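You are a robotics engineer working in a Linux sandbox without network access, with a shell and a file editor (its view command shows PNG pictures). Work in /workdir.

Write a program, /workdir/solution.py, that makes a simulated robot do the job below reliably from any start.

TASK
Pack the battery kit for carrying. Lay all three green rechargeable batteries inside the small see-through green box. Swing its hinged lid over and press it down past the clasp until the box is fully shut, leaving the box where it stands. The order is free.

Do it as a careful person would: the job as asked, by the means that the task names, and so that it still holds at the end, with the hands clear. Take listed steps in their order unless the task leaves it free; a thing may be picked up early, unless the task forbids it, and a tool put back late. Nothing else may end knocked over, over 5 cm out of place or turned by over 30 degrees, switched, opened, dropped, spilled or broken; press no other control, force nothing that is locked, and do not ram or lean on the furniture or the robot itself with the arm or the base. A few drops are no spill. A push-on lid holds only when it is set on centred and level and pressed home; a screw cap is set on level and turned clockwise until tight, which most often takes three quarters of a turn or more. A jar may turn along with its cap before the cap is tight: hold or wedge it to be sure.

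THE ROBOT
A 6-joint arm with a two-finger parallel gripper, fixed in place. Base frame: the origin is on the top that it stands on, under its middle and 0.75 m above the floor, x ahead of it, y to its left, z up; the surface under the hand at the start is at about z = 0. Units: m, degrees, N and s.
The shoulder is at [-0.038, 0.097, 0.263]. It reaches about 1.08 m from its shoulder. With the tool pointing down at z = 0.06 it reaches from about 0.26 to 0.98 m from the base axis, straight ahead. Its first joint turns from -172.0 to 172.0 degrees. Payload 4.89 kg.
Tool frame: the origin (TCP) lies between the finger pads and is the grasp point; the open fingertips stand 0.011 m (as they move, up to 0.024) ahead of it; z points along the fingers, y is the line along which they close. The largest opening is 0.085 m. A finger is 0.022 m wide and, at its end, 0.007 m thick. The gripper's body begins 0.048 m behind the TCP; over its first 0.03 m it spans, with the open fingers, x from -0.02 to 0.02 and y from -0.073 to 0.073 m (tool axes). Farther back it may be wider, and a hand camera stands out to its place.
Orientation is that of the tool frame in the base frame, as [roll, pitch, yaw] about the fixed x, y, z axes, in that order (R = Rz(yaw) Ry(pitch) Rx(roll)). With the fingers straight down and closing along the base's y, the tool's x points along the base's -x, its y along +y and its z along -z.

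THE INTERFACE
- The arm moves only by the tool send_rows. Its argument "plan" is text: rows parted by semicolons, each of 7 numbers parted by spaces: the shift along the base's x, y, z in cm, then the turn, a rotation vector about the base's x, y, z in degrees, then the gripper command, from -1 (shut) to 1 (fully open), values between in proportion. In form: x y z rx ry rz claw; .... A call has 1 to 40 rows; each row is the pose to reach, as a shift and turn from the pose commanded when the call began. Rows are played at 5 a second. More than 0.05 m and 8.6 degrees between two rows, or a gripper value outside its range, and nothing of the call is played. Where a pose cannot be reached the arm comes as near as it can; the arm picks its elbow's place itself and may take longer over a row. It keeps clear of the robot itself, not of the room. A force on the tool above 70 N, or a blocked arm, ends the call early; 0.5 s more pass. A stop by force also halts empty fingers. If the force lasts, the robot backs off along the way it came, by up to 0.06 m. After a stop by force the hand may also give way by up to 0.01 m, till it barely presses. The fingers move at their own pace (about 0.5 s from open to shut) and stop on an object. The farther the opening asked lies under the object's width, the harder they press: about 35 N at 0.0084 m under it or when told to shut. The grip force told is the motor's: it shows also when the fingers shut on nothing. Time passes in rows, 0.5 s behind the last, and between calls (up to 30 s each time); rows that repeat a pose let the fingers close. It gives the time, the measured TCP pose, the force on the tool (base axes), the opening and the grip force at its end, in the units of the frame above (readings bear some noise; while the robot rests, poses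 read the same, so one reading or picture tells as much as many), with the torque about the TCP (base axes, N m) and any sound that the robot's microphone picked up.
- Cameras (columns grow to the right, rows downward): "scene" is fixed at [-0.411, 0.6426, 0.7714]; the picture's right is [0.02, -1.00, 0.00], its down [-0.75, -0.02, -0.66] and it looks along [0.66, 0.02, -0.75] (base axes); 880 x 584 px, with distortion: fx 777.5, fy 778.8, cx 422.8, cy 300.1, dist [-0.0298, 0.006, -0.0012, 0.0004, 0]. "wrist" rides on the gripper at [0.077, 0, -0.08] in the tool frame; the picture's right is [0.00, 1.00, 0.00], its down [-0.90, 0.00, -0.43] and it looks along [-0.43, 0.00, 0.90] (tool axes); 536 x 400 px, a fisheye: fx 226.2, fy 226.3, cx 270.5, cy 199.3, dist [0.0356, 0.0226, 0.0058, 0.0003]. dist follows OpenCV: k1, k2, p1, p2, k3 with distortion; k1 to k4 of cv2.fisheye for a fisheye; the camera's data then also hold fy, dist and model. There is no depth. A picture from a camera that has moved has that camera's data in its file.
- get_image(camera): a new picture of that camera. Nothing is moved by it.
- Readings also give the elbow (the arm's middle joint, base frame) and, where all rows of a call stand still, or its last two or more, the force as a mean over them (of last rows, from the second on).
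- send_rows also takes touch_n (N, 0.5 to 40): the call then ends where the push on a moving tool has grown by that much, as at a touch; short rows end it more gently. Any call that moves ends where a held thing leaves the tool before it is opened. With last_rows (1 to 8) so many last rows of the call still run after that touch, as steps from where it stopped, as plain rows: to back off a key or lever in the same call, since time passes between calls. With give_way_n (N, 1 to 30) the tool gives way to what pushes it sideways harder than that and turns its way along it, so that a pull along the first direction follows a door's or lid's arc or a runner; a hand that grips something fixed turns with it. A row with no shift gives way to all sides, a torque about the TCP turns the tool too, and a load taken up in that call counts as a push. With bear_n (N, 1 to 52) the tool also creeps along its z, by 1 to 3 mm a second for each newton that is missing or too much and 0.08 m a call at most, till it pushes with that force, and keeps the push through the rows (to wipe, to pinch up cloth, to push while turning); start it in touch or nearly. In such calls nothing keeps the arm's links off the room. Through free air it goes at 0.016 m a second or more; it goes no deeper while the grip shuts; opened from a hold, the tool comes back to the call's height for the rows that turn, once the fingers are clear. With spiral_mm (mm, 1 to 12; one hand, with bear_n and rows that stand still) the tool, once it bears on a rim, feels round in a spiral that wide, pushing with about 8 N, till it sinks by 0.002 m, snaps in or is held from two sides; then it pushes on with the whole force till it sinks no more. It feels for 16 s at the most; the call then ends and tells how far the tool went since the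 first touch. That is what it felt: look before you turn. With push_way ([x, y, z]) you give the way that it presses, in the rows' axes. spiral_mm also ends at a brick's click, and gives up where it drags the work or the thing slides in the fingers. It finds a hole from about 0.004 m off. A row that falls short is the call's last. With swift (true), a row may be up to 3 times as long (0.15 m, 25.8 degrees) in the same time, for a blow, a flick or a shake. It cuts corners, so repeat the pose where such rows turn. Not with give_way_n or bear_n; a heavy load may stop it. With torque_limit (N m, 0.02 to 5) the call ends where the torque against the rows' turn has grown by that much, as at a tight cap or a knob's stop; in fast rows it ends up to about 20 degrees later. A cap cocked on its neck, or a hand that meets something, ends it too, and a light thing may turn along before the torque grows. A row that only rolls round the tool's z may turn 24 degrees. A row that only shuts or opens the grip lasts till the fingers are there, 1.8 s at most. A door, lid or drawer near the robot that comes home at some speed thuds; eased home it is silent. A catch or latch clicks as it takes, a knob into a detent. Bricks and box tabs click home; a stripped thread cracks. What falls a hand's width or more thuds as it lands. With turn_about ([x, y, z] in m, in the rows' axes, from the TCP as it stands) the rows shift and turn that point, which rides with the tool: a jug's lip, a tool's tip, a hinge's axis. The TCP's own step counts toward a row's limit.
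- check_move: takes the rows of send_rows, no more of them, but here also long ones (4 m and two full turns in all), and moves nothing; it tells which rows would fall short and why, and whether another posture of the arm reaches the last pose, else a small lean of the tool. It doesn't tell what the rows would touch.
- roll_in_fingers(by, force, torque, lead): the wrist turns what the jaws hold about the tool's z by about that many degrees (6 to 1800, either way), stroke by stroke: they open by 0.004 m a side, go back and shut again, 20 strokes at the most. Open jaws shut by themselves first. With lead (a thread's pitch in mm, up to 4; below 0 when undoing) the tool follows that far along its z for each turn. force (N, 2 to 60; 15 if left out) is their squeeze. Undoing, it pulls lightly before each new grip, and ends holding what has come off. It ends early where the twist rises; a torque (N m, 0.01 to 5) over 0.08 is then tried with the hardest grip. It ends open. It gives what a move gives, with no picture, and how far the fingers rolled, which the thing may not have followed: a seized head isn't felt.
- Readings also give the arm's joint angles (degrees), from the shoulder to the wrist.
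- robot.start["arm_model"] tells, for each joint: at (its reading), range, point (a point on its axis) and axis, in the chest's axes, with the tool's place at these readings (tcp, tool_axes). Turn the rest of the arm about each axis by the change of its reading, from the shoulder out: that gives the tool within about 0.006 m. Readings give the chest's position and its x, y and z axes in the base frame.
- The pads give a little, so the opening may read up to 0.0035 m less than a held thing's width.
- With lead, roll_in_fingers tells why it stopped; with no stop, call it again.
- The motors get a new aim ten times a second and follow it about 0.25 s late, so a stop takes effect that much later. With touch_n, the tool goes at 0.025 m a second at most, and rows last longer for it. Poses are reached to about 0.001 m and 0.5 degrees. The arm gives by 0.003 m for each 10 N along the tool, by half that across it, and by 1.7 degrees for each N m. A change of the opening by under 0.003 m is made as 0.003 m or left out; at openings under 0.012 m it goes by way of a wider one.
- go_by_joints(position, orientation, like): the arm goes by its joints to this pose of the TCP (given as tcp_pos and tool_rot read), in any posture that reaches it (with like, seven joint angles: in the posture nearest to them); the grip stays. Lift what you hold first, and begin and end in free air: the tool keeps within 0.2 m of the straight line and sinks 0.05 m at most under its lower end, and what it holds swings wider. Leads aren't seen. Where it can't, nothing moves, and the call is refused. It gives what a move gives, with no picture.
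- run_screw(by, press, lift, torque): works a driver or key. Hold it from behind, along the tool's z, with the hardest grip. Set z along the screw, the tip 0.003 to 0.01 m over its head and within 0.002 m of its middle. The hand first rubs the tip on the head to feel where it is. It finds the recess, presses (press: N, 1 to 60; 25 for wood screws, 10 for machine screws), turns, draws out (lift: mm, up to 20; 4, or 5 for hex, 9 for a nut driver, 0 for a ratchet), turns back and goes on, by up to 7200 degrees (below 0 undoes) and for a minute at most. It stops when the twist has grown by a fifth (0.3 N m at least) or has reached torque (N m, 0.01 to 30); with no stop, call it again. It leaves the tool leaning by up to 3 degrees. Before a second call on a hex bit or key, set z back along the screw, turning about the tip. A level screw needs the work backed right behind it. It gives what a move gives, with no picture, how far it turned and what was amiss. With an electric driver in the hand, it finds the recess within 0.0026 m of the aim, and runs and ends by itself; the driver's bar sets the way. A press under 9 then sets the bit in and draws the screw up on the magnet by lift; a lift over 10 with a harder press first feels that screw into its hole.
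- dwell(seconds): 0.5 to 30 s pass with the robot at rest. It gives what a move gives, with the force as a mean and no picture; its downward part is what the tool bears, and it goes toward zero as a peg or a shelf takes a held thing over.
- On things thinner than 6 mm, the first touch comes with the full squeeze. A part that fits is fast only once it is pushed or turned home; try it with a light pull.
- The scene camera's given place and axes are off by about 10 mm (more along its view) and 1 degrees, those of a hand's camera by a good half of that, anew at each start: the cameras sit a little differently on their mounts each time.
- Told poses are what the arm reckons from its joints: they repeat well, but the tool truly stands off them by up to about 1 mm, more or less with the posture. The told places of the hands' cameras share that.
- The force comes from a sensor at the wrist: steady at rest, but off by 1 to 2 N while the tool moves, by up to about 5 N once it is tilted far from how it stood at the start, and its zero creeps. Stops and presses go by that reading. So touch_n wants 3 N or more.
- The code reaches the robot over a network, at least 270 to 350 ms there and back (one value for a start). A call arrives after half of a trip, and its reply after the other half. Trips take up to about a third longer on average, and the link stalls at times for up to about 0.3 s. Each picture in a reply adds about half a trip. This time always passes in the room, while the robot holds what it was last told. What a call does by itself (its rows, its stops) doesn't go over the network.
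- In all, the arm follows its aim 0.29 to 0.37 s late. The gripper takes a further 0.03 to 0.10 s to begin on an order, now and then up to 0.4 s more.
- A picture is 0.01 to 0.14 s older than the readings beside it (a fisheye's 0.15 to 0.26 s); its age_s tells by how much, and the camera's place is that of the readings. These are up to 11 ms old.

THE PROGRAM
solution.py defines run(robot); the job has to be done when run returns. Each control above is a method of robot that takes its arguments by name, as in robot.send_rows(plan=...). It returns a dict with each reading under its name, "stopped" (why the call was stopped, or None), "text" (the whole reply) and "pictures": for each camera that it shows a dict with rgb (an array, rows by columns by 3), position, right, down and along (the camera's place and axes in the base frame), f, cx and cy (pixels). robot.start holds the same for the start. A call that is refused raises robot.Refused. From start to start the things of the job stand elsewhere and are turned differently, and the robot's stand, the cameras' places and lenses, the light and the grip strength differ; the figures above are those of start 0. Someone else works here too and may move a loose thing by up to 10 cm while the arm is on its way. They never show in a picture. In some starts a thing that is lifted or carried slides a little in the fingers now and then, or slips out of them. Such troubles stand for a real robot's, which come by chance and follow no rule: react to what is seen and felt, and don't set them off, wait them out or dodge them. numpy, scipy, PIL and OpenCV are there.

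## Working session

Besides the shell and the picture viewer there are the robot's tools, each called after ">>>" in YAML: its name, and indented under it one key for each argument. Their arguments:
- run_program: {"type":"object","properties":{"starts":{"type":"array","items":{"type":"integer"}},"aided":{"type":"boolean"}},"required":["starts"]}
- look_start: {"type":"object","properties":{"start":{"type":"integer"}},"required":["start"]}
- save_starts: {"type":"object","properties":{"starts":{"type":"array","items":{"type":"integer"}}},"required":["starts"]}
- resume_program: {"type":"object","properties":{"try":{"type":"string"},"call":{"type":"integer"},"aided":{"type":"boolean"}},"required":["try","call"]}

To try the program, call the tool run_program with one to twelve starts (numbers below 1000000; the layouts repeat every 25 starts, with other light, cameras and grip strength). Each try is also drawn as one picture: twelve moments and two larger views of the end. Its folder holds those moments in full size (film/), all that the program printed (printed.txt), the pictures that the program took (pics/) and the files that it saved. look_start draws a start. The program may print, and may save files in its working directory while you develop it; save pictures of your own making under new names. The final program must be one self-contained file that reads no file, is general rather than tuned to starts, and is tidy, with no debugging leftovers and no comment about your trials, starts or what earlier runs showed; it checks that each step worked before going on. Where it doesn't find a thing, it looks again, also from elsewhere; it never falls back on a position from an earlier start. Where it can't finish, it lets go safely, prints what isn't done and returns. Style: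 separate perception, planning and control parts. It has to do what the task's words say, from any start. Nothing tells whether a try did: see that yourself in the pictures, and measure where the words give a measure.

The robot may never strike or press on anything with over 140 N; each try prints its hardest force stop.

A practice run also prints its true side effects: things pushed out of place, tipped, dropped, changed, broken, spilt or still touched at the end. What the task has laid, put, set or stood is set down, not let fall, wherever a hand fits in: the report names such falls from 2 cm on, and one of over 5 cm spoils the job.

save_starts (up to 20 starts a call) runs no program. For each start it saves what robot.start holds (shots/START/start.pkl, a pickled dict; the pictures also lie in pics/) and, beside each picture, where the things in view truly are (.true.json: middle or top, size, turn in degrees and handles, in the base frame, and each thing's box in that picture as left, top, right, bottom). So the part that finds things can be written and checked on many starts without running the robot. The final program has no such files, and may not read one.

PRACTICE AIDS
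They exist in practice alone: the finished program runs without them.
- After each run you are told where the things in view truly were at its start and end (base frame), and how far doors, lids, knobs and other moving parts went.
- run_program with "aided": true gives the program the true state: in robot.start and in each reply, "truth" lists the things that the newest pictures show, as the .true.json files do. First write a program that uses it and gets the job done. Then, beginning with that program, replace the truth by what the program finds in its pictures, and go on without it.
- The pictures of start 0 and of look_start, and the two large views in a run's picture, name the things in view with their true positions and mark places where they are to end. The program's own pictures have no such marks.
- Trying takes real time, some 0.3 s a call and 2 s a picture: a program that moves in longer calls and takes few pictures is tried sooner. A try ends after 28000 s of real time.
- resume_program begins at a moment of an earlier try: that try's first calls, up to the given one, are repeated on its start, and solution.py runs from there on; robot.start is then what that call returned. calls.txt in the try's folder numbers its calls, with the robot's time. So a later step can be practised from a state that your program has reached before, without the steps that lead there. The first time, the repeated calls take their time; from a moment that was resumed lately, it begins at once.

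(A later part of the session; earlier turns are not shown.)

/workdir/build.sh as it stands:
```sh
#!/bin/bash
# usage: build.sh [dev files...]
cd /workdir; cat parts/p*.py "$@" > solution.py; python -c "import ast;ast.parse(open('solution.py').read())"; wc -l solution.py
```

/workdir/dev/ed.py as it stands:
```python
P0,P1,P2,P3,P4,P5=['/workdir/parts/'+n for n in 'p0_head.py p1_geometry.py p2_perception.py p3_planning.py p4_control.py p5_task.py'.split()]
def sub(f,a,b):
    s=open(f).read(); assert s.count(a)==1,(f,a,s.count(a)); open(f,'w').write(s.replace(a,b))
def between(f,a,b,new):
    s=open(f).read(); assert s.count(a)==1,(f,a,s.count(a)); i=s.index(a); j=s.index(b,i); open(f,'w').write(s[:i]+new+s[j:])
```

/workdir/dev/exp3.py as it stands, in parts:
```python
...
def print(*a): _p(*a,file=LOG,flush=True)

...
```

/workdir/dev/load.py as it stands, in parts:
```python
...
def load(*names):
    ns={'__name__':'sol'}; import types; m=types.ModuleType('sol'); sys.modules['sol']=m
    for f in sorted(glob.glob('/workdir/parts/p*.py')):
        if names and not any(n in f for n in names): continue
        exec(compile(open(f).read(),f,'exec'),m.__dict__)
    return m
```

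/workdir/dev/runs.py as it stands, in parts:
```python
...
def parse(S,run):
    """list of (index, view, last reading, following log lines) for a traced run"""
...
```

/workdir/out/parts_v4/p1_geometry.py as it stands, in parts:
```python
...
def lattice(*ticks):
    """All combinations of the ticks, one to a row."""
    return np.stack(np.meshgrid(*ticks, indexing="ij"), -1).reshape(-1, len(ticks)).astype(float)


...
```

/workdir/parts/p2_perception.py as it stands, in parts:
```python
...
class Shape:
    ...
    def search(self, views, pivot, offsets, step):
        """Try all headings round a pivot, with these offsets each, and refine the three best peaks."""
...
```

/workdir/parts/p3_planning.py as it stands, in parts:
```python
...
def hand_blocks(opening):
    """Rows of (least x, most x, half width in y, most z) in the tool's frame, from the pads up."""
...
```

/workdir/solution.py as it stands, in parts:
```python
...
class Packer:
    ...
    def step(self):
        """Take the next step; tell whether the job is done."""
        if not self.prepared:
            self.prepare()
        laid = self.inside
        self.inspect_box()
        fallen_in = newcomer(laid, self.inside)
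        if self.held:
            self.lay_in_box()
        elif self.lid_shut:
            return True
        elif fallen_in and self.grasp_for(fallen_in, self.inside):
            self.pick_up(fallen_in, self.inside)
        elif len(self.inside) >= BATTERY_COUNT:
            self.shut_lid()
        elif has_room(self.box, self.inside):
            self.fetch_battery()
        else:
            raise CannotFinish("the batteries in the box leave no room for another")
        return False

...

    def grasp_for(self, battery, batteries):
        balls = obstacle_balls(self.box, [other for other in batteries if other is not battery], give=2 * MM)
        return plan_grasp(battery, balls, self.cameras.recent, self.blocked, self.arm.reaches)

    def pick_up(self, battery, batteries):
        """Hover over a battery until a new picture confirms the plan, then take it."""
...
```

>>> run_program:
  starts: [2004,2018,2019,2020,2021,2022,2023,2024,2000,2017]

```text
start 2004: the program ran to its end; ended at 293 s after 164 calls; force stops 0; side effects: none; picture: runs/019_start2004/film.png
truly, at the start (base frame, m): rechargeable battery middle [0.808, 0.095, 0.007], turned -106.0 degrees; green box top [0.721, 0.15, 0.002], turned -180.0 degrees; rechargeable battery middle [0.847, 0.16, 0.007], turned -155.0 degrees; rechargeable battery middle [0.69, 0.06, 0.007], turned -22.0 degrees; green box lid middle [0.721, 0.092, 0.055], turned to 115.0 degrees (shut 0.0, open 115.0); tester spring middle [0.426, 0.326, 0.025], slid to -0.0 (shut 0.0, open 0.003); test button middle [0.451, 0.3, 0.021], slid to -0.0 (shut 0.0, open 0.003); battery tester middle [0.451, 0.34, 0.016], turned 0.0 degrees; screwdriver middle [0.308, 0.242, 0.008], turned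 20.0 degrees; green box middle [0.721, 0.15, 0.011], turned -180.0 degrees
truly, at the end (base frame, m): rechargeable battery middle [0.71, 0.15, 0.009], turned 90.0 degrees; green box top [0.72, 0.15, 0.002], turned -180.0 degrees; rechargeable battery middle [0.679, 0.149, 0.009], turned 90.0 degrees; rechargeable battery middle [0.74, 0.15, 0.009], turned -90.0 degrees; green box lid middle [0.72, 0.153, 0.028], turned to -0.0 degrees (shut 0.0, open 115.0); green box middle [0.72, 0.15, 0.011], turned -180.0 degrees; test button middle [0.451, 0.3, 0.021], slid to -0.0 (shut 0.0, open 0.003); battery tester middle [0.451, 0.34, 0.016], turned 0.0 degrees; tester spring middle [0.426, 0.326, 0.025], slid to -0.0 (shut 0.0, open 0.003); artificial plant middle [1.066, 0.283, 0.031], turned -39.0 degrees
truly, parts that move: green box lid turns from 0 (shut) to 115 (open) degrees: 115 at the start, -0 to 115 on the way, -0 at the end; tester spring slides from 0 (shut) to 3 (open) mm: -0 at the start, -0 to -0 on the way, -0 at the end; test button slides from 0 (shut) to 3 (open) mm: -0 at the start, -0 to -0 on the way, -0 at the end; tester needle turns from 0 (shut) to 85 (open) degrees: 0 at the start, 0 to 0 on the way, 0 at the end; light button slides from 0 (shut) to 3 (open) mm: -0 at the start, -0 to -0 on the way, -0 at the end
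Done: the three batteries lie in the box, and its lid is shut.

start 2018: the program ran to its end; ended at 190 s after 117 calls; force stops 0; side effects: none; picture: runs/019_start2018/film.png
truly, at the start (base frame, m): rechargeable battery middle [0.642, -0.281, 0.007], turned -58.0 degrees; green box top [0.574, -0.362, 0.002], turned 135.0 degrees; rechargeable battery middle [0.675, 0.004, 0.007], turned -103.0 degrees; rechargeable battery middle [0.339, -0.206, 0.007], turned -26.0 degrees; green box lid middle [0.533, -0.403, 0.055], turned to 115.0 degrees (shut 0.0, open 115.0); green box middle [0.575, -0.361, 0.011], turned 135.0 degrees
truly, at the end (base frame, m): rechargeable battery middle [0.588, -0.378, 0.009], turned -135.0 degrees; green box top [0.575, -0.362, 0.002], turned 135.0 degrees; rechargeable battery middle [0.548, -0.334, 0.009], turned 45.0 degrees; rechargeable battery middle [0.567, -0.356, 0.009], turned -136.0 degrees; green box lid middle [0.577, -0.36, 0.028], turned to -0.0 degrees (shut 0.0, open 115.0); green box middle [0.575, -0.362, 0.011], turned 135.0 degrees; test button middle [0.489, -0.065, 0.021], slid to -0.0 (shut 0.0, open 0.003); battery tester middle [0.518, -0.037, 0.016], turned -45.0 degrees
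truly, parts that move: green box lid turns from 0 (shut) to 115 (open) degrees: 115 at the start, -0 to 115 on the way, -0 at the end; test button slides from 0 (shut) to 3 (open) mm: -0 at the start, -0 to -0 on the way, -0 at the end; tester spring slides from 0 (shut) to 3 (open) mm: -0 at the start, -0 to -0 on the way, -0 at the end; tester needle turns from 0 (shut) to 85 (open) degrees: 0 at the start, 0 to 0 on the way, 0 at the end; charger switch slides from 0 (shut) to 14 (open) mm: 0 at the start, 0 to 0 on the way, 0 at the end; back charger spring slides from 0 (shut) to 3 (open) mm: -0 at the start, -0 to -0 on the way, -0 at the end; front charger spring slides from 0 (shut) to 3 (open) mm: -0 at the start, -0 to -0 on the way, -0 at the end
Done: the three batteries lie in the box, and its lid is shut.

start 2019: the program ran to its end; ended at 200 s after 116 calls; force stops 0; side effects: none; picture: runs/019_start2019/film.png
truly, at the start (base frame, m): rechargeable battery middle [0.723, -0.499, 0.007], turned -58.0 degrees; green box top [0.446, -0.403, 0.002], turned 135.0 degrees; rechargeable battery middle [0.583, -0.081, 0.007], turned 100.0 degrees; rechargeable battery middle [0.491, -0.254, 0.007], turned 31.0 degrees; green box lid middle [0.405, -0.444, 0.055], turned to 115.0 degrees (shut 0.0, open 115.0); green box middle [0.446, -0.403, 0.011], turned 135.0 degrees
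truly, at the end (base frame, m): rechargeable battery middle [0.416, -0.375, 0.009], turned -134.0 degrees; green box top [0.446, -0.403, 0.002], turned 135.0 degrees; rechargeable battery middle [0.458, -0.417, 0.009], turned 45.0 degrees; rechargeable battery middle [0.435, -0.395, 0.009], turned -135.0 degrees; green box lid middle [0.448, -0.401, 0.028], turned to -0.0 degrees (shut 0.0, open 115.0); green box middle [0.446, -0.403, 0.011], turned 135.0 degrees; test button middle [0.361, -0.106, 0.021], slid to -0.0 (shut 0.0, open 0.003); battery tester middle [0.389, -0.078, 0.016], turned -45.0 degrees
truly, parts that move: green box lid turns from 0 (shut) to 115 (open) degrees: 115 at the start, -0 to 115 on the way, -0 at the end; test button slides from 0 (shut) to 3 (open) mm: -0 at the start, -0 to -0 on the way, -0 at the end; tester spring slides from 0 (shut) to 3 (open) mm: -0 at the start, -0 to -0 on the way, -0 at the end; tester needle turns from 0 (shut) to 85 (open) degrees: 0 at the start, 0 to 0 on the way, 0 at the end; light button slides from 0 (shut) to 3 (open) mm: -0 at the start, -0 to -0 on the way, -0 at the end; charger switch slides from 0 (shut) to 14 (open) mm: 0 at the start, 0 to 0 on the way, 0 at the end
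Done: the three batteries lie in the box, and its lid is shut.

start 2020: the program ran to its end; ended at 191 s after 117 calls; force stops 0; side effects: none; picture: runs/019_start2020/film.png
truly, at the start (base frame, m): rechargeable battery middle [0.78, -0.502, 0.007], turned -24.0 degrees; green box top [0.584, -0.372, 0.002], turned 135.0 degrees; rechargeable battery middle [0.696, 0.026, 0.007], turned -135.0 degrees; rechargeable battery middle [0.284, -0.264, 0.007], turned 73.0 degrees; green box lid middle [0.543, -0.413, 0.055], turned to 115.0 degrees (shut 0.0, open 115.0); test button middle [0.499, -0.075, 0.021], slid to -0.0 (shut 0.0, open 0.003); battery tester middle [0.528, -0.046, 0.016], turned -45.0 degrees; screwdriver middle [0.357, -0.014, 0.008], turned -25.0 degrees; green box middle [0.585, -0.371, 0.011], turned 135.0 degrees; charger switch middle [0.393, 0.173, 0.03], slid to 0.0 (shut 0.0, open 0.014); battery charger middle [0.431, 0.177, 0.02], turned -45.0 degrees; front charger spring middle [0.41, 0.192, 0.033], slid to -0.0 (shut 0.0, open 0.003); back charger spring middle [0.436, 0.218, 0.033], slid to -0.0 (shut 0.0, open 0.003)
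truly, at the end (base frame, m): rechargeable battery middle [0.556, -0.342, 0.009], turned -135.0 degrees; green box top [0.585, -0.372, 0.002], turned 135.0 degrees; rechargeable battery middle [0.598, -0.386, 0.009], turned 44.0 degrees; rechargeable battery middle [0.577, -0.365, 0.009], turned 45.0 degrees; green box lid middle [0.587, -0.37, 0.028], turned to -0.0 degrees (shut 0.0, open 115.0); green box middle [0.585, -0.372, 0.011], turned 135.0 degrees; test button middle [0.499, -0.075, 0.021], slid to -0.0 (shut 0.0, open 0.003); battery tester middle [0.528, -0.046, 0.016], turned -45.0 degrees
truly, parts that move: green box lid turns from 0 (shut) to 115 (open) degrees: 115 at the start, -0 to 115 on the way, -0 at the end; test button slides from 0 (shut) to 3 (open) mm: -0 at the start, -0 to -0 on the way, -0 at the end; charger switch slides from 0 (shut) to 14 (open) mm: 0 at the start, 0 to 0 on the way, 0 at the end; front charger spring slides from 0 (shut) to 3 (open) mm: -0 at the start, -0 to -0 on the way, -0 at the end; back charger spring slides from 0 (shut) to 3 (open) mm: -0 at the start, -0 to -0 on the way, -0 at the end; tester spring slides from 0 (shut) to 3 (open) mm: -0 at the start, -0 to -0 on the way, -0 at the end; tester needle turns from 0 (shut) to 85 (open) degrees: 0 at the start, 0 to 0 on the way, 0 at the end; light button slides from 0 (shut) to 3 (open) mm: -0 at the start, -0 to -0 on the way, -0 at the end
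Done: the three batteries lie in the box, and its lid is shut.

start 2021: the program ran to its end; ended at 195 s after 116 calls; force stops 0; side effects: none; picture: runs/019_start2021/film.png
truly, at the start (base frame, m): rechargeable battery middle [0.786, -0.013, 0.007], turned -40.0 degrees; green box top [0.779, 0.15, 0.002], turned 180.0 degrees; rechargeable battery middle [0.823, 0.315, 0.007], turned 69.0 degrees; rechargeable battery middle [0.515, 0.064, 0.007], turned -140.0 degrees; green box lid middle [0.779, 0.092, 0.055], turned to 115.0 degrees (shut 0.0, open 115.0)
truly, at the end (base frame, m): rechargeable battery middle [0.768, 0.149, 0.009], turned -90.0 degrees; green box top [0.779, 0.15, 0.002], turned -180.0 degrees; rechargeable battery middle [0.738, 0.148, 0.009], turned -90.0 degrees; rechargeable battery middle [0.799, 0.15, 0.009], turned 90.0 degrees; green box lid middle [0.779, 0.153, 0.028], turned to -0.0 degrees (shut 0.0, open 115.0); green box middle [0.779, 0.151, 0.011], turned -180.0 degrees; test button middle [0.509, 0.3, 0.021], slid to -0.0 (shut 0.0, open 0.003); artificial plant middle [1.066, 0.283, 0.031], turned -39.0 degrees; battery tester middle [0.509, 0.34, 0.016], turned 0.0 degrees
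truly, parts that move: green box lid turns from 0 (shut) to 115 (open) degrees: 115 at the start, -0 to 115 on the way, -0 at the end; test button slides from 0 (shut) to 3 (open) mm: -0 at the start, -0 to -0 on the way, -0 at the end; tester spring slides from 0 (shut) to 3 (open) mm: -0 at the start, -0 to -0 on the way, -0 at the end; tester needle turns from 0 (shut) to 85 (open) degrees: 0 at the start, 0 to 0 on the way, 0 at the end
Done: the three batteries lie in the box, and its lid is shut.

start 2022: the program ran to its end; ended at 199 s after 116 calls; force stops 0; side effects: none; picture: runs/019_start2022/film.png
truly, at the start (base frame, m): rechargeable battery middle [0.622, -0.695, 0.007], turned 170.0 degrees; green box top [0.445, -0.404, 0.002], turned 135.0 degrees; rechargeable battery middle [0.59, -0.129, 0.007], turned -149.0 degrees; rechargeable battery middle [0.4, -0.271, 0.007], turned -59.0 degrees; green box lid middle [0.404, -0.444, 0.055], turned to 115.0 degrees (shut 0.0, open 115.0)
truly, at the end (base frame, m): rechargeable battery middle [0.457, -0.418, 0.009], turned 45.0 degrees; green box top [0.444, -0.403, 0.002], turned 135.0 degrees; rechargeable battery middle [0.415, -0.377, 0.009], turned 47.0 degrees; rechargeable battery middle [0.433, -0.394, 0.009], turned -133.0 degrees; green box lid middle [0.447, -0.401, 0.028], turned to -0.0 degrees (shut 0.0, open 115.0); green box middle [0.445, -0.403, 0.011], turned 135.0 degrees; test button middle [0.36, -0.107, 0.021], slid to -0.0 (shut 0.0, open 0.003); battery tester middle [0.388, -0.078, 0.016], turned -45.0 degrees
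truly, parts that move: green box lid turns from 0 (shut) to 115 (open) degrees: 115 at the start, -0 to 115 on the way, -0 at the end; test button slides from 0 (shut) to 3 (open) mm: -0 at the start, -0 to -0 on the way, -0 at the end; tester spring slides from 0 (shut) to 3 (open) mm: -0 at the start, -0 to -0 on the way, -0 at the end; tester needle turns from 0 (shut) to 85 (open) degrees: 0 at the start, 0 to 0 on the way, 0 at the end; charger switch slides from 0 (shut) to 14 (open) mm: 0 at the start, 0 to 0 on the way, 0 at the end; front charger spring slides from 0 (shut) to 3 (open) mm: -0 at the start, -0 to -0 on the way, -0 at the end; back charger spring slides from 0 (shut) to 3 (open) mm: -0 at the start, -0 to -0 on the way, -0 at the end
Done: the three batteries lie in the box, and its lid is shut.

start 2023: the program ran to its end; ended at 196 s after 118 calls; force stops 0; side effects: none; picture: runs/019_start2023/film.png
truly, at the start (base frame, m): rechargeable battery middle [0.049, 0.366, 0.007], turned -71.0 degrees; green box top [0.15, 0.609, 0.002], turned 90.0 degrees; rechargeable battery middle [0.534, 0.549, 0.007], turned 19.0 degrees; rechargeable battery middle [0.029, 0.886, 0.007], turned 81.0 degrees; green box lid middle [0.092, 0.609, 0.055], turned to 115.0 degrees (shut 0.0, open 115.0); tub lid middle [0.559, 0.305, 0.105], turned -90.0 degrees; artificial plant middle [0.283, 0.184, 0.031], turned -129.0 degrees; plush puppy middle [0.44, 0.181, 0.018]; storage tub middle [0.559, 0.305, 0.052], turned -90.0 degrees; green box middle [0.151, 0.609, 0.011], turned 90.0 degrees; plush flower middle [0.292, 0.051, 0.018]; striped plush pig middle [0.384, 0.049, 0.026]; light button middle [0.454, 0.068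, 0.014], slid to -0.0 (shut 0.0, open 0.003); remote control middle [0.441, 0.029, 0.012], turned -136.0 degrees
truly, at the end (base frame, m): rechargeable battery middle [0.147, 0.651, 0.009], turned 0.0 degrees; green box top [0.15, 0.61, 0.002], turned 90.0 degrees; rechargeable battery middle [0.148, 0.59, 0.009], turned -180.0 degrees; rechargeable battery middle [0.149, 0.621, 0.009], turned -180.0 degrees; green box lid middle [0.153, 0.61, 0.028], turned to -0.0 degrees (shut 0.0, open 115.0); green box middle [0.15, 0.61, 0.011], turned 90.0 degrees; test button middle [0.3, 0.879, 0.021], slid to -0.0 (shut 0.0, open 0.003); battery tester middle [0.34, 0.879, 0.016], turned -90.0 degrees
truly, parts that move: green box lid turns from 0 (shut) to 115 (open) degrees: 115 at the start, -0 to 115 on the way, -0 at the end; light button slides from 0 (shut) to 3 (open) mm: -0 at the start, -0 to -0 on the way, -0 at the end; test button slides from 0 (shut) to 3 (open) mm: -0 at the start, -0 to -0 on the way, -0 at the end; tester spring slides from 0 (shut) to 3 (open) mm: -0 at the start, -0 to -0 on the way, -0 at the end; charger switch slides from 0 (shut) to 14 (open) mm: 0 at the start, 0 to 0 on the way, 0 at the end; tester needle turns from 0 (shut) to 85 (open) degrees: 0 at the start, 0 to 0 on the way, 0 at the end
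Done: the three batteries lie in the box, and its lid is shut.

start 2024: the program ran to its end; ended at 190 s after 115 calls; force stops 0; side effects: none; picture: runs/019_start2024/film.png
truly, at the start (base frame, m): rechargeable battery middle [0.745, -0.373, 0.007], turned -83.0 degrees; green box top [0.564, -0.285, 0.002], turned 135.0 degrees; rechargeable battery middle [0.675, -0.191, 0.007], turned -33.0 degrees; rechargeable battery middle [0.284, -0.27, 0.007], turned -72.0 degrees; green box lid middle [0.523, -0.326, 0.055], turned to 115.0 degrees (shut 0.0, open 115.0); green box middle [0.564, -0.284, 0.011], turned 135.0 degrees; test button middle [0.479, 0.012, 0.021], slid to -0.0 (shut 0.0, open 0.003); battery tester middle [0.507, 0.041, 0.016], turned -45.0 degrees; screwdriver middle [0.337, 0.073, 0.008], turned -25.0 degrees; charger switch middle [0.393, 0.173, 0.03], slid to 0.0 (shut 0.0, open 0.014); battery charger middle [0.431, 0.177, 0.02], turned -45.0 degrees
truly, at the end (base frame, m): rechargeable battery middle [0.534, -0.254, 0.009], turned -135.0 degrees; green box top [0.563, -0.284, 0.002], turned 135.0 degrees; rechargeable battery middle [0.577, -0.298, 0.009], turned -135.0 degrees; rechargeable battery middle [0.555, -0.278, 0.009], turned -134.0 degrees; green box lid middle [0.566, -0.281, 0.028], turned to -0.0 degrees (shut 0.0, open 115.0); green box middle [0.564, -0.283, 0.011], turned 135.0 degrees; test button middle [0.479, 0.012, 0.021], slid to -0.0 (shut 0.0, open 0.003); battery tester middle [0.507, 0.041, 0.016], turned -45.0 degrees
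truly, parts that move: green box lid turns from 0 (shut) to 115 (open) degrees: 115 at the start, -0 to 115 on the way, -0 at the end; test button slides from 0 (shut) to 3 (open) mm: -0 at the start, -0 to -0 on the way, -0 at the end; charger switch slides from 0 (shut) to 14 (open) mm: 0 at the start, 0 to 0 on the way, 0 at the end; tester spring slides from 0 (shut) to 3 (open) mm: -0 at the start, -0 to -0 on the way, -0 at the end; light button slides from 0 (shut) to 3 (open) mm: -0 at the start, -0 to -0 on the way, -0 at the end; tester needle turns from 0 (shut) to 85 (open) degrees: 0 at the start, 0 to 0 on the way, 0 at the end
Done: the three batteries lie in the box, and its lid is shut.

start 2000: the program ran to its end; ended at 202 s after 116 calls; force stops 0; side effects: none; picture: runs/019_start2000/film.png
truly, at the start (base frame, m): rechargeable battery middle [0.28, 0.678, 0.007], turned -91.0 degrees; green box top [0.114, 0.75, 0.002], turned 90.0 degrees; rechargeable battery middle [0.226, 0.591, 0.007], turned 77.0 degrees; rechargeable battery middle [-0.019, 0.899, 0.007], turned 23.0 degrees; green box lid middle [0.056, 0.75, 0.055], turned to 115.0 degrees (shut 0.0, open 115.0); tub lid middle [0.559, 0.405, 0.105], turned -90.0 degrees; artificial plant middle [0.283, 0.284, 0.031], turned -129.0 degrees; plush puppy middle [0.44, 0.281, 0.018]; storage tub middle [0.559, 0.405, 0.052], turned -90.0 degrees; plush flower middle [0.292, 0.151, 0.018]; striped plush pig middle [0.384, 0.149, 0.026]
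truly, at the end (base frame, m): rechargeable battery middle [0.115, 0.732, 0.009], turned 1.0 degrees; green box top [0.115, 0.752, 0.002], turned 90.0 degrees; rechargeable battery middle [0.114, 0.793, 0.009], turned -180.0 degrees; rechargeable battery middle [0.115, 0.763, 0.009], turned 1.0 degrees; green box lid middle [0.118, 0.752, 0.028], turned to -0.0 degrees (shut 0.0, open 115.0); green box middle [0.115, 0.752, 0.011], turned 90.0 degrees; test button middle [0.264, 1.02, 0.021], slid to -0.0 (shut 0.0, open 0.003); battery tester middle [0.304, 1.02, 0.016], turned -90.0 degrees
truly, parts that move: green box lid turns from 0 (shut) to 115 (open) degrees: 115 at the start, -0 to 115 on the way, -0 at the end; test button slides from 0 (shut) to 3 (open) mm: -0 at the start, -0 to -0 on the way, -0 at the end; tester spring slides from 0 (shut) to 3 (open) mm: -0 at the start, -0 to -0 on the way, -0 at the end
Done: the three batteries lie in the box, and its lid is shut.

start 2017: the program ran to its end; ended at 193 s after 118 calls; force stops 0; side effects: none; picture: runs/019_start2017/film.png
truly, at the start (base frame, m): rechargeable battery middle [0.076, -0.787, 0.007], turned -25.0 degrees; green box top [0.207, -0.6, 0.002], turned 90.0 degrees; rechargeable battery middle [0.484, -0.584, 0.007], turned -15.0 degrees; rechargeable battery middle [0.115, -0.339, 0.007], turned 115.0 degrees; green box lid middle [0.149, -0.6, 0.055], turned to 115.0 degrees (shut 0.0, open 115.0); green box middle [0.207, -0.6, 0.011], turned 90.0 degrees; test button middle [0.357, -0.33, 0.021], slid to -0.0 (shut 0.0, open 0.003)
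truly, at the end (base frame, m): rechargeable battery middle [0.208, -0.589, 0.009], turned -180.0 degrees; green box top [0.207, -0.6, 0.002], turned 90.0 degrees; rechargeable battery middle [0.206, -0.558, 0.009], turned 180.0 degrees; rechargeable battery middle [0.208, -0.619, 0.009], turned 0.0 degrees; green box lid middle [0.21, -0.6, 0.028], turned to -0.0 degrees (shut 0.0, open 115.0); green box middle [0.208, -0.6, 0.011], turned 90.0 degrees; test button middle [0.357, -0.33, 0.021], slid to -0.0 (shut 0.0, open 0.003); battery tester middle [0.397, -0.33, 0.016], turned -90.0 degrees
truly, parts that move: green box lid turns from 0 (shut) to 115 (open) degrees: 115 at the start, -0 to 115 on the way, -0 at the end; test button slides from 0 (shut) to 3 (open) mm: -0 at the start, -0 to -0 on the way, -0 at the end; tester spring slides from 0 (shut) to 3 (open) mm: -0 at the start, -0 to -0 on the way, -0 at the end; tester needle turns from 0 (shut) to 85 (open) degrees: 0 at the start, 0 to 0 on the way, 0 at the end; charger switch slides from 0 (shut) to 14 (open) mm: 0 at the start, 0 to 0 on the way, 0 at the end; front charger spring slides from 0 (shut) to 3 (open) mm: -0 at the start, -0 to -0 on the way, -0 at the end; back charger spring slides from 0 (shut) to 3 (open) mm: -0 at the start, -0 to -0 on the way, -0 at the end
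Done: the three batteries lie in the box, and its lid is shut.
```

```bash
cd /workdir && for d in runs/019_*; do echo $d $(grep -c '!!' $d/log.txt) $(grep heard $d/log.txt | sed -E 's/ *(#[0-9]+) rows (t=[0-9.]+) P\(([^ ]*).*(\[.heard.*)/\1 \3 \4/'); done; tail -12 runs/019_start2021/calls.txt | cut -c1-260
```

```text
runs/019_start2000 0
runs/019_start2004 0 #159 720.7,164.1,53.9 ['heard: thud']
runs/019_start2017 0 #113 221.0,-599.1,53.1 ['heard: thud']
runs/019_start2018 0
runs/019_start2019 0 #111 455.3,-392.7,54.4 ['heard: thud']
runs/019_start2020 0 #112 595.3,-361.7,53.6 ['heard: thud']
runs/019_start2021 0 #111 779.6,166.2,54.2 ['heard: thud']
runs/019_start2022 0 #111 454.8,-392.1,53.8 ['heard: thud']
runs/019_start2023 0 #113 165.8,610.2,55.1 ['heard: thud']
runs/019_start2024 0 #110 574.4,-272.8,53.7 ['heard: thud']
105 171.0 s send_rows
106 173.1 s send_rows
107 173.4 s get_image
108 178.5 s send_rows
109 183.4 s send_rows
110 184.9 s send_rows
111 188.4 s send_rows
112 190.3 s send_rows
113 190.7 s check_move
114 192.6 s send_rows
115 194.2 s send_rows
116 194.6 s get_image
```

View /workdir/runs/019_start2004/film.png

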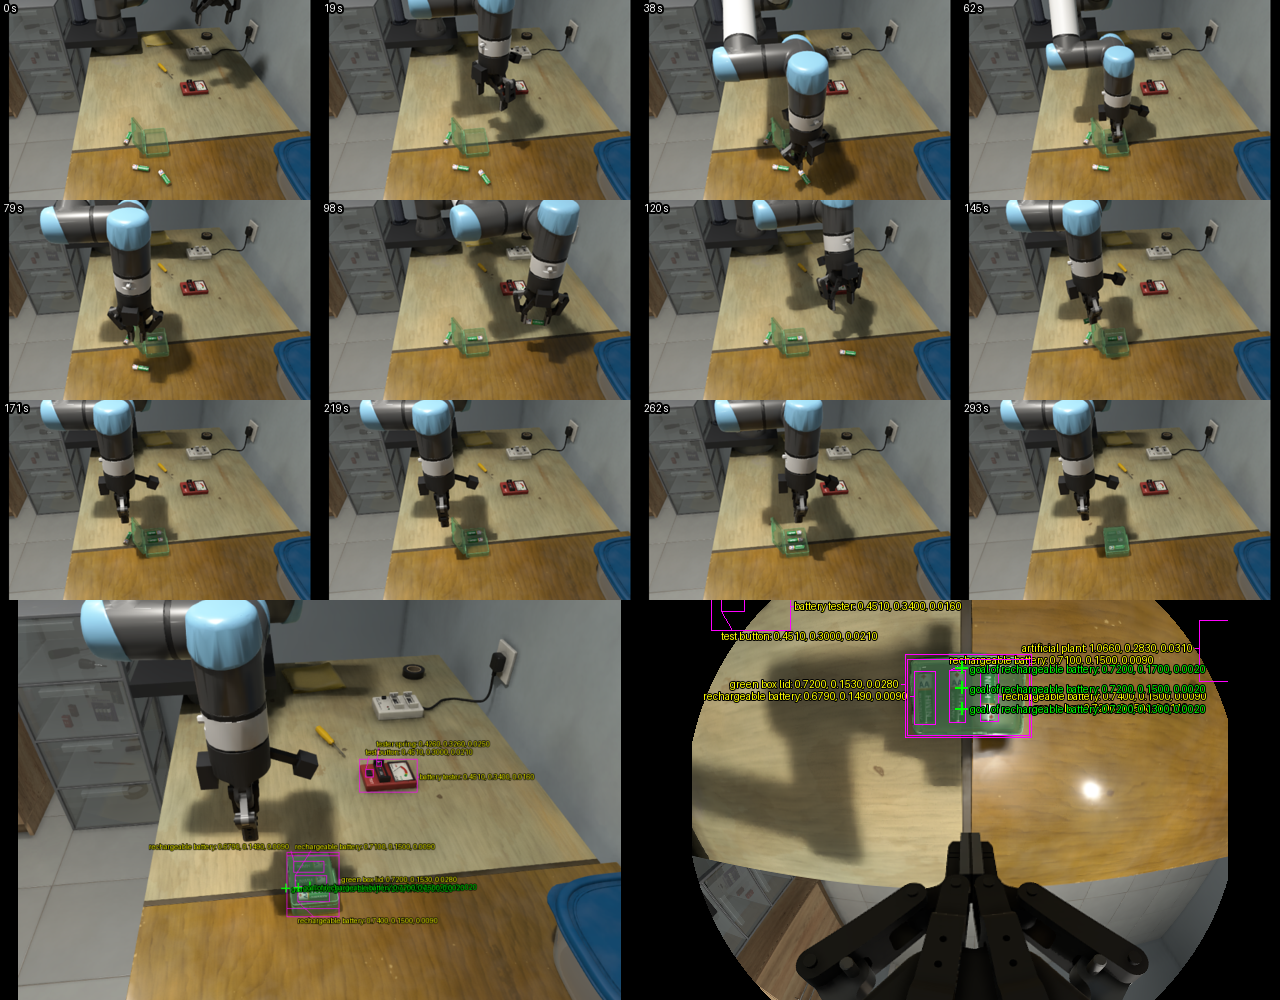

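```bash
cd /workdir/dev && python - <<'E'
from ed import *
sub(P5,'''        elif fallen_in and self.grasp_for(fallen_in, self.inside):
            self.pick_up(fallen_in, self.inside)
''','''        elif fallen_in:
            self.retrieve(fallen_in)
''')
sub(P5,'''    def grasp_for(self''','''    def retrieve(self, battery):
        """Pick up a battery that has fallen into the box, to lay it properly, if the fingers can get at it."""
        if self.grasp_for(battery, self.inside):
            self.pick_up(battery, self.inside)

    def grasp_for(self''')
E
cd .. && ./build.sh && awk 'length>120{print FILENAME": "FNR": "length}' parts/*.py; python -m pyflakes solution.py 2>&1 | head; python - <<'E'
import ast,re
src=open('/workdir/solution.py').read(); t=ast.parse(src)
names=set()
for n in ast.walk(t):
    if isinstance(n,(ast.FunctionDef,ast.ClassDef)): names.add(n.name)
for n in t.body:
    if isinstance(n,ast.Assign): names|={x.id for x in n.targets if isinstance(x,ast.Name)}
print([n for n in names if len(re.findall(r'\b'+n+r'\b',src))<2])
E
grep -n '.\{121,\}' parts/*.py
```

```text
1470 solution.py
parts/p3_planning.py: 167: 121
python3.13: No module named pyflakes
['__matmul__']
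parts/p3_planning.py:167:    return np.vstack([lattice([back, front], [-half, half], ahead) for back, front, half, ahead in hand_blocks(opening)])
```

```bash
cd /workdir/dev && python - <<'E'
from ed import *
sub(P3,'''    return np.vstack([lattice([back, front], [-half, half], ahead) for back, front, half, ahead in hand_blocks(opening)])
''','''    blocks = hand_blocks(opening)
    return np.vstack([lattice([back, front], [-half, half], ahead) for back, front, half, ahead in blocks])
''')
E
cd .. && cat > dev/t11.py <<'E'
import re,glob,json,sys,numpy as np
for run in sorted(sum([glob.glob('runs/'+a) for a in sys.argv[1:]],[])):
    s=int(run.split('start')[1])%25
    K=[np.array(t['centre'][:2])*1e3 for t in json.load(open(f'shots/{s}/pics/000_scene.true.json'))['things'] if t['name']=='rechargeable battery']
    L=open(run+'/log.txt').read().splitlines(); offs=[]; slides=[]; cur=[]; last=None; aside=0
    for l in L:
        m=re.search(r'plan_grasp -> Grasp\(P\((.*?),(.*?),',l)
        if m: last=np.array([float(m[1]),float(m[2])])
        if l.startswith('take'): offs.append(round(min(np.linalg.norm(last-k) for k in K)))
        if l.startswith('set_aside'): aside+=1
        if l.startswith('lay_in_box'): cur=[]; slides.append(cur)
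        m=re.search(r'battery_in_hand -> P\((.*?),(.*?),(.*?) h.* t(\d+)',l)
        if m: cur.append(float(m[1]))
    print(run[5:],'grasp off',offs,'aside',aside,'slide',[round(np.ptp(c),1) for c in slides if c],'setbacks',sum(l.startswith('recover') for l in L))
E
python dev/t11.py '009_*' '010_*' '019_*'
```

```text
009_start111 grasp off [1, 5, 1] aside 0 slide [np.float64(0.5), np.float64(1.0), np.float64(0.0)] setbacks 0
009_start114 grasp off [1, 1, 1] aside 0 slide [np.float64(0.5), np.float64(0.5), np.float64(0.0)] setbacks 0
009_start115 grasp off [1, 0, 0] aside 0 slide [np.float64(0.5), np.float64(0.5), np.float64(0.0)] setbacks 0
009_start127 grasp off [15, 110, 6, 1] aside 1 slide [np.float64(0.0), np.float64(0.0), np.float64(0.0)] setbacks 8
009_start133 grasp off [1, 8, 94, 1] aside 1 slide [np.float64(0.0), np.float64(0.5), np.float64(0.5)] setbacks 0
010_start1013 grasp off [0, 1, 1] aside 0 slide [np.float64(0.5), np.float64(0.5), np.float64(1.0)] setbacks 0
010_start1116 grasp off [1, 2, 1] aside 0 slide [np.float64(1.0), np.float64(0.0), np.float64(0.5)] setbacks 0
010_start1217 grasp off [0, 0, 0, 0, 0, 1, 0, 13] aside 0 slide [np.float64(0.5), np.float64(0.5), np.float64(0.5)] setbacks 5
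010_start1302 grasp off [16, 110, 1, 1] aside 1 slide [np.float64(0.0), np.float64(0.5), np.float64(0.5)] setbacks 0
010_start201 grasp off [1, 5, 0] aside 0 slide [np.float64(0.0), np.float64(0.0), np.float64(0.5)] setbacks 0
010_start303 grasp off [1, 0, 1] aside 0 slide [np.float64(0.0), np.float64(0.5), np.float64(0.5)] setbacks 0
010_start405 grasp off [1, 1, 2] aside 0 slide [np.float64(0.5), np.float64(1.0), np.float64(0.5)] setbacks 0
010_start506 grasp off [0, 0, 1] aside 0 slide [np.float64(0.0), np.float64(0.0), np.float64(0.0)] setbacks 0
010_start607 grasp off [1, 1, 1] aside 0 slide [np.float64(0.5), np.float64(0.5), np.float64(1.0)] setbacks 0
010_start709 grasp off [4, 2, 1] aside 0 slide [np.float64(0.5), np.float64(0.5), np.float64(0.0)] setbacks 0
010_start810 grasp off [0, 4, 2] aside 0 slide [np.float64(0.0), np.float64(0.5), np.float64(1.0)] setbacks 0
010_start912 grasp off [1, 1, 6] aside 0 slide [np.float64(0.5), np.float64(0.0), np.float64(0.5)] setbacks 0
019_start2000 grasp off [0, 0, 1] aside 0 slide [np.float64(0.5), np.float64(1.0), np.float64(1.0)] setbacks 0
019_start2004 grasp off [1, 0, 160, 1, 109] aside 2 slide [np.float64(0.5), np.float64(0.5), np.float64(0.5)] setbacks 0
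019_start2017 grasp off [1, 1, 1] aside 0 slide [np.float64(0.5), np.float64(0.5), np.float64(0.0)] setbacks 0
019_start2018 grasp off [0, 0, 1] aside 0 slide [np.float64(0.5), np.float64(0.5), np.float64(0.0)] setbacks 0
019_start2019 grasp off [1, 1, 1] aside 0 slide [np.float64(0.5), np.float64(0.5), np.float64(0.5)] setbacks 0
019_start2020 grasp off [1, 0, 1] aside 0 slide [np.float64(0.5), np.float64(0.5), np.float64(1.0)] setbacks 0
019_start2021 grasp off [0, 1, 0] aside 0 slide [np.float64(0.5), np.float64(0.5), np.float64(1.0)] setbacks 0
019_start2022 grasp off [0, 1, 1] aside 0 slide [np.float64(1.0), np.float64(0.0), np.float64(0.5)] setbacks 0
019_start2023 grasp off [1, 1, 0] aside 0 slide [np.float64(0.5), np.float64(0.0), np.float64(0.5)] setbacks 0
019_start2024 grasp off [2, 1, 1] aside 0 slide [np.float64(0.0), np.float64(0.0), np.float64(1.0)] setbacks 0
```

```bash
cd /workdir && ./build.sh && sed -n '/^# ---- Work in the box/,/^def lid_path/p' parts/p3_planning.py && sed -n '/^class Packer/,/# ---- Finding/p' parts/p5_task.py && grep -n -i -E 'truth|open\(|pickle|start [0-9]|debug|TODO|trial run' solution.py
```

```text
1471 solution.py
# ---- Work in the box --------------------------------------------------------------------
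# The batteries lie side by side across the box; places are given along the hinge (its y).

@dataclass
class Berth:
    entry: Pose  # of the tool, where the battery goes in
    rest: Pose  # of the tool, where the battery is let go
    on_floor: bool  # false where the fingers have no room to go all the way down


def spacings(box, inside, places):
    """How far each place lies from the nearest battery, and how many lie on either side of it."""
    spans = np.array([box.pose.local(battery_axis(battery, BATTERY_RADIUS))[:, 1] for battery in inside])
    above = np.sum(spans.mean(1) > places[:, None], axis=1)
    return np.abs(spans.ravel() - places[:, None]).min(1), len(inside) - above, above


def floor_places(box, inside):
    """Where the next battery goes in and where it is then laid; None if the fingers have no room.

    They need room on both sides, so the second battery pushes the first to the wall
    and leaves the other half of the box to the third.
    """
    def farthest_push(count):
        finger_reach = 22 * MM  # from a held battery's axis to the outside of a finger
        return BOX_INNER_HALF[1] - 2 * BATTERY_RADIUS * count - finger_reach

    if not inside:
        return 18 * MM, 18 * MM
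    places = np.arange(-19.5, 19.6, 0.5) * MM
    spacing, below, above = spacings(box, inside, places)
    fits = (places <= farthest_push(above)) & (-places <= farthest_push(below))
    best = np.argmax(fits * (np.minimum(spacing, 33 * MM) - 0.1 * np.abs(places)))
    can_roll = all(abs(np.sin(battery.heading - box.pose.heading)) < np.sin(40 * DEG) for battery in inside)
    if spacing[best] < (20 * MM if can_roll else 30 * MM) or not fits[best]:
        return None
    if len(inside) == 1 and can_roll:
        return places[best], farthest_push(1) * (1 if above[best] else -1)
    return places[best], places[best]


def gap_place(box, inside):
    """A place that has room for a battery, though not for the fingers; as far out as may be, or None."""
    places = np.arange(-39, 39.1, 0.5) * MM
    spacing = spacings(box, inside, places)[0]
    best = np.argmax(np.minimum(spacing, 17 * MM) + 0.05 * np.abs(places))
    return places[best] if spacing[best] > 1.5 * BATTERY_RADIUS else None


def has_room(box, inside):
    return not inside or gap_place(box, inside) is not None


def plan_berth(box, inside, heading, held):
    """How the battery goes into the box; None if it cannot, as it is now held."""
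    def tool_at(place, lift=0.0):
        return carrying_pose(box.pose.world([0, place, BOX_FLOOR + BATTERY_RADIUS + lift]), heading, held)

    if abs(swing_in_hand(held)) > MOST_PITCH_IN_BOX + 4 * DEG or not has_room(box, inside):
        return None
    places = floor_places(box, inside)
    if places:
        entry, rest = map(tool_at, places)
        return Berth(entry, rest, True) if clearance(entry, RELEASE_OPENING, obstacle_balls(box)) > 2 * MM else None
    place, balls = gap_place(box, inside), obstacle_balls(box, inside)
    poses = (tool_at(place, lift) for lift in np.arange(0, BOX_RIM + 2 * MM, MM / 2))
    return next((Berth(pose, pose, False) for pose in poses if clearance(pose, RELEASE_OPENING, balls) > MM), None)


def newcomer(before, now):
    """The battery that has come in addition to those seen before, or None."""
    def novelty(battery):
        return min((level_distance(battery.origin, other.origin) for other in before), default=0.0)

    return max(now, key=novelty) if len(now) > len(before) else None


def lid_path(box, heading):
class Packer:
    """Looks into the box, takes the step that is due, and looks again until the box is packed."""

    PATIENCE = 14  # steps in a row that may pass without one more battery in the box
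    SAME_PLACE = 0.045  # rough places this near to each other are taken for one

    def __init__(self, robot):
        self.robot = robot
        self.arm = Arm(robot)
        self.cameras = Cameras(robot)
        self.prepared = False
        self.box = None
        self.box_heading = None  # of the tool while it works at the box
        self.inside = []  # the batteries in the box
        self.leads = []  # places where a loose battery may lie
        self.blocked = []  # tool poses that did not get through to a battery
        self.held = None  # the battery in the fingers, in the tool's frame
        self.lid_shut = False

    def pack(self):
        packed, steps_left = 0, self.PATIENCE
        while steps_left:
            try:
                if self.step():
                    return
            except (Setback, self.robot.Refused) as setback:
                print(f"Trying again: {setback}.")
                self.recover()
            steps_left = self.PATIENCE if len(self.inside) > packed else steps_left - 1
            packed = max(packed, len(self.inside))
        raise CannotFinish("too many steps failed")

    def step(self):
        """Take the next step; tell whether the job is done."""
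        if not self.prepared:
            self.prepare()
        laid = self.inside
        self.inspect_box()
        fallen_in = newcomer(laid, self.inside)
        if self.held:
            self.lay_in_box()
        elif self.lid_shut:
            return True
        elif fallen_in:
            self.retrieve(fallen_in)
        elif len(self.inside) >= BATTERY_COUNT:
            self.shut_lid()
        elif has_room(self.box, self.inside):
            self.fetch_battery()
        else:
            raise CannotFinish("the batteries in the box leave no room for another")
        return False

    def recover(self):
        self.arm.settle()
        if self.held and not self.arm.holding:
            self.held = None
            self.leads.insert(0, self.arm.pose.origin * [1, 1, 0])
        try:
            self.arm.rise()
        except (Setback, self.robot.Refused) as setback:
            print(f"Backing out: {setback}.")

    # ---- Finding things ----
```

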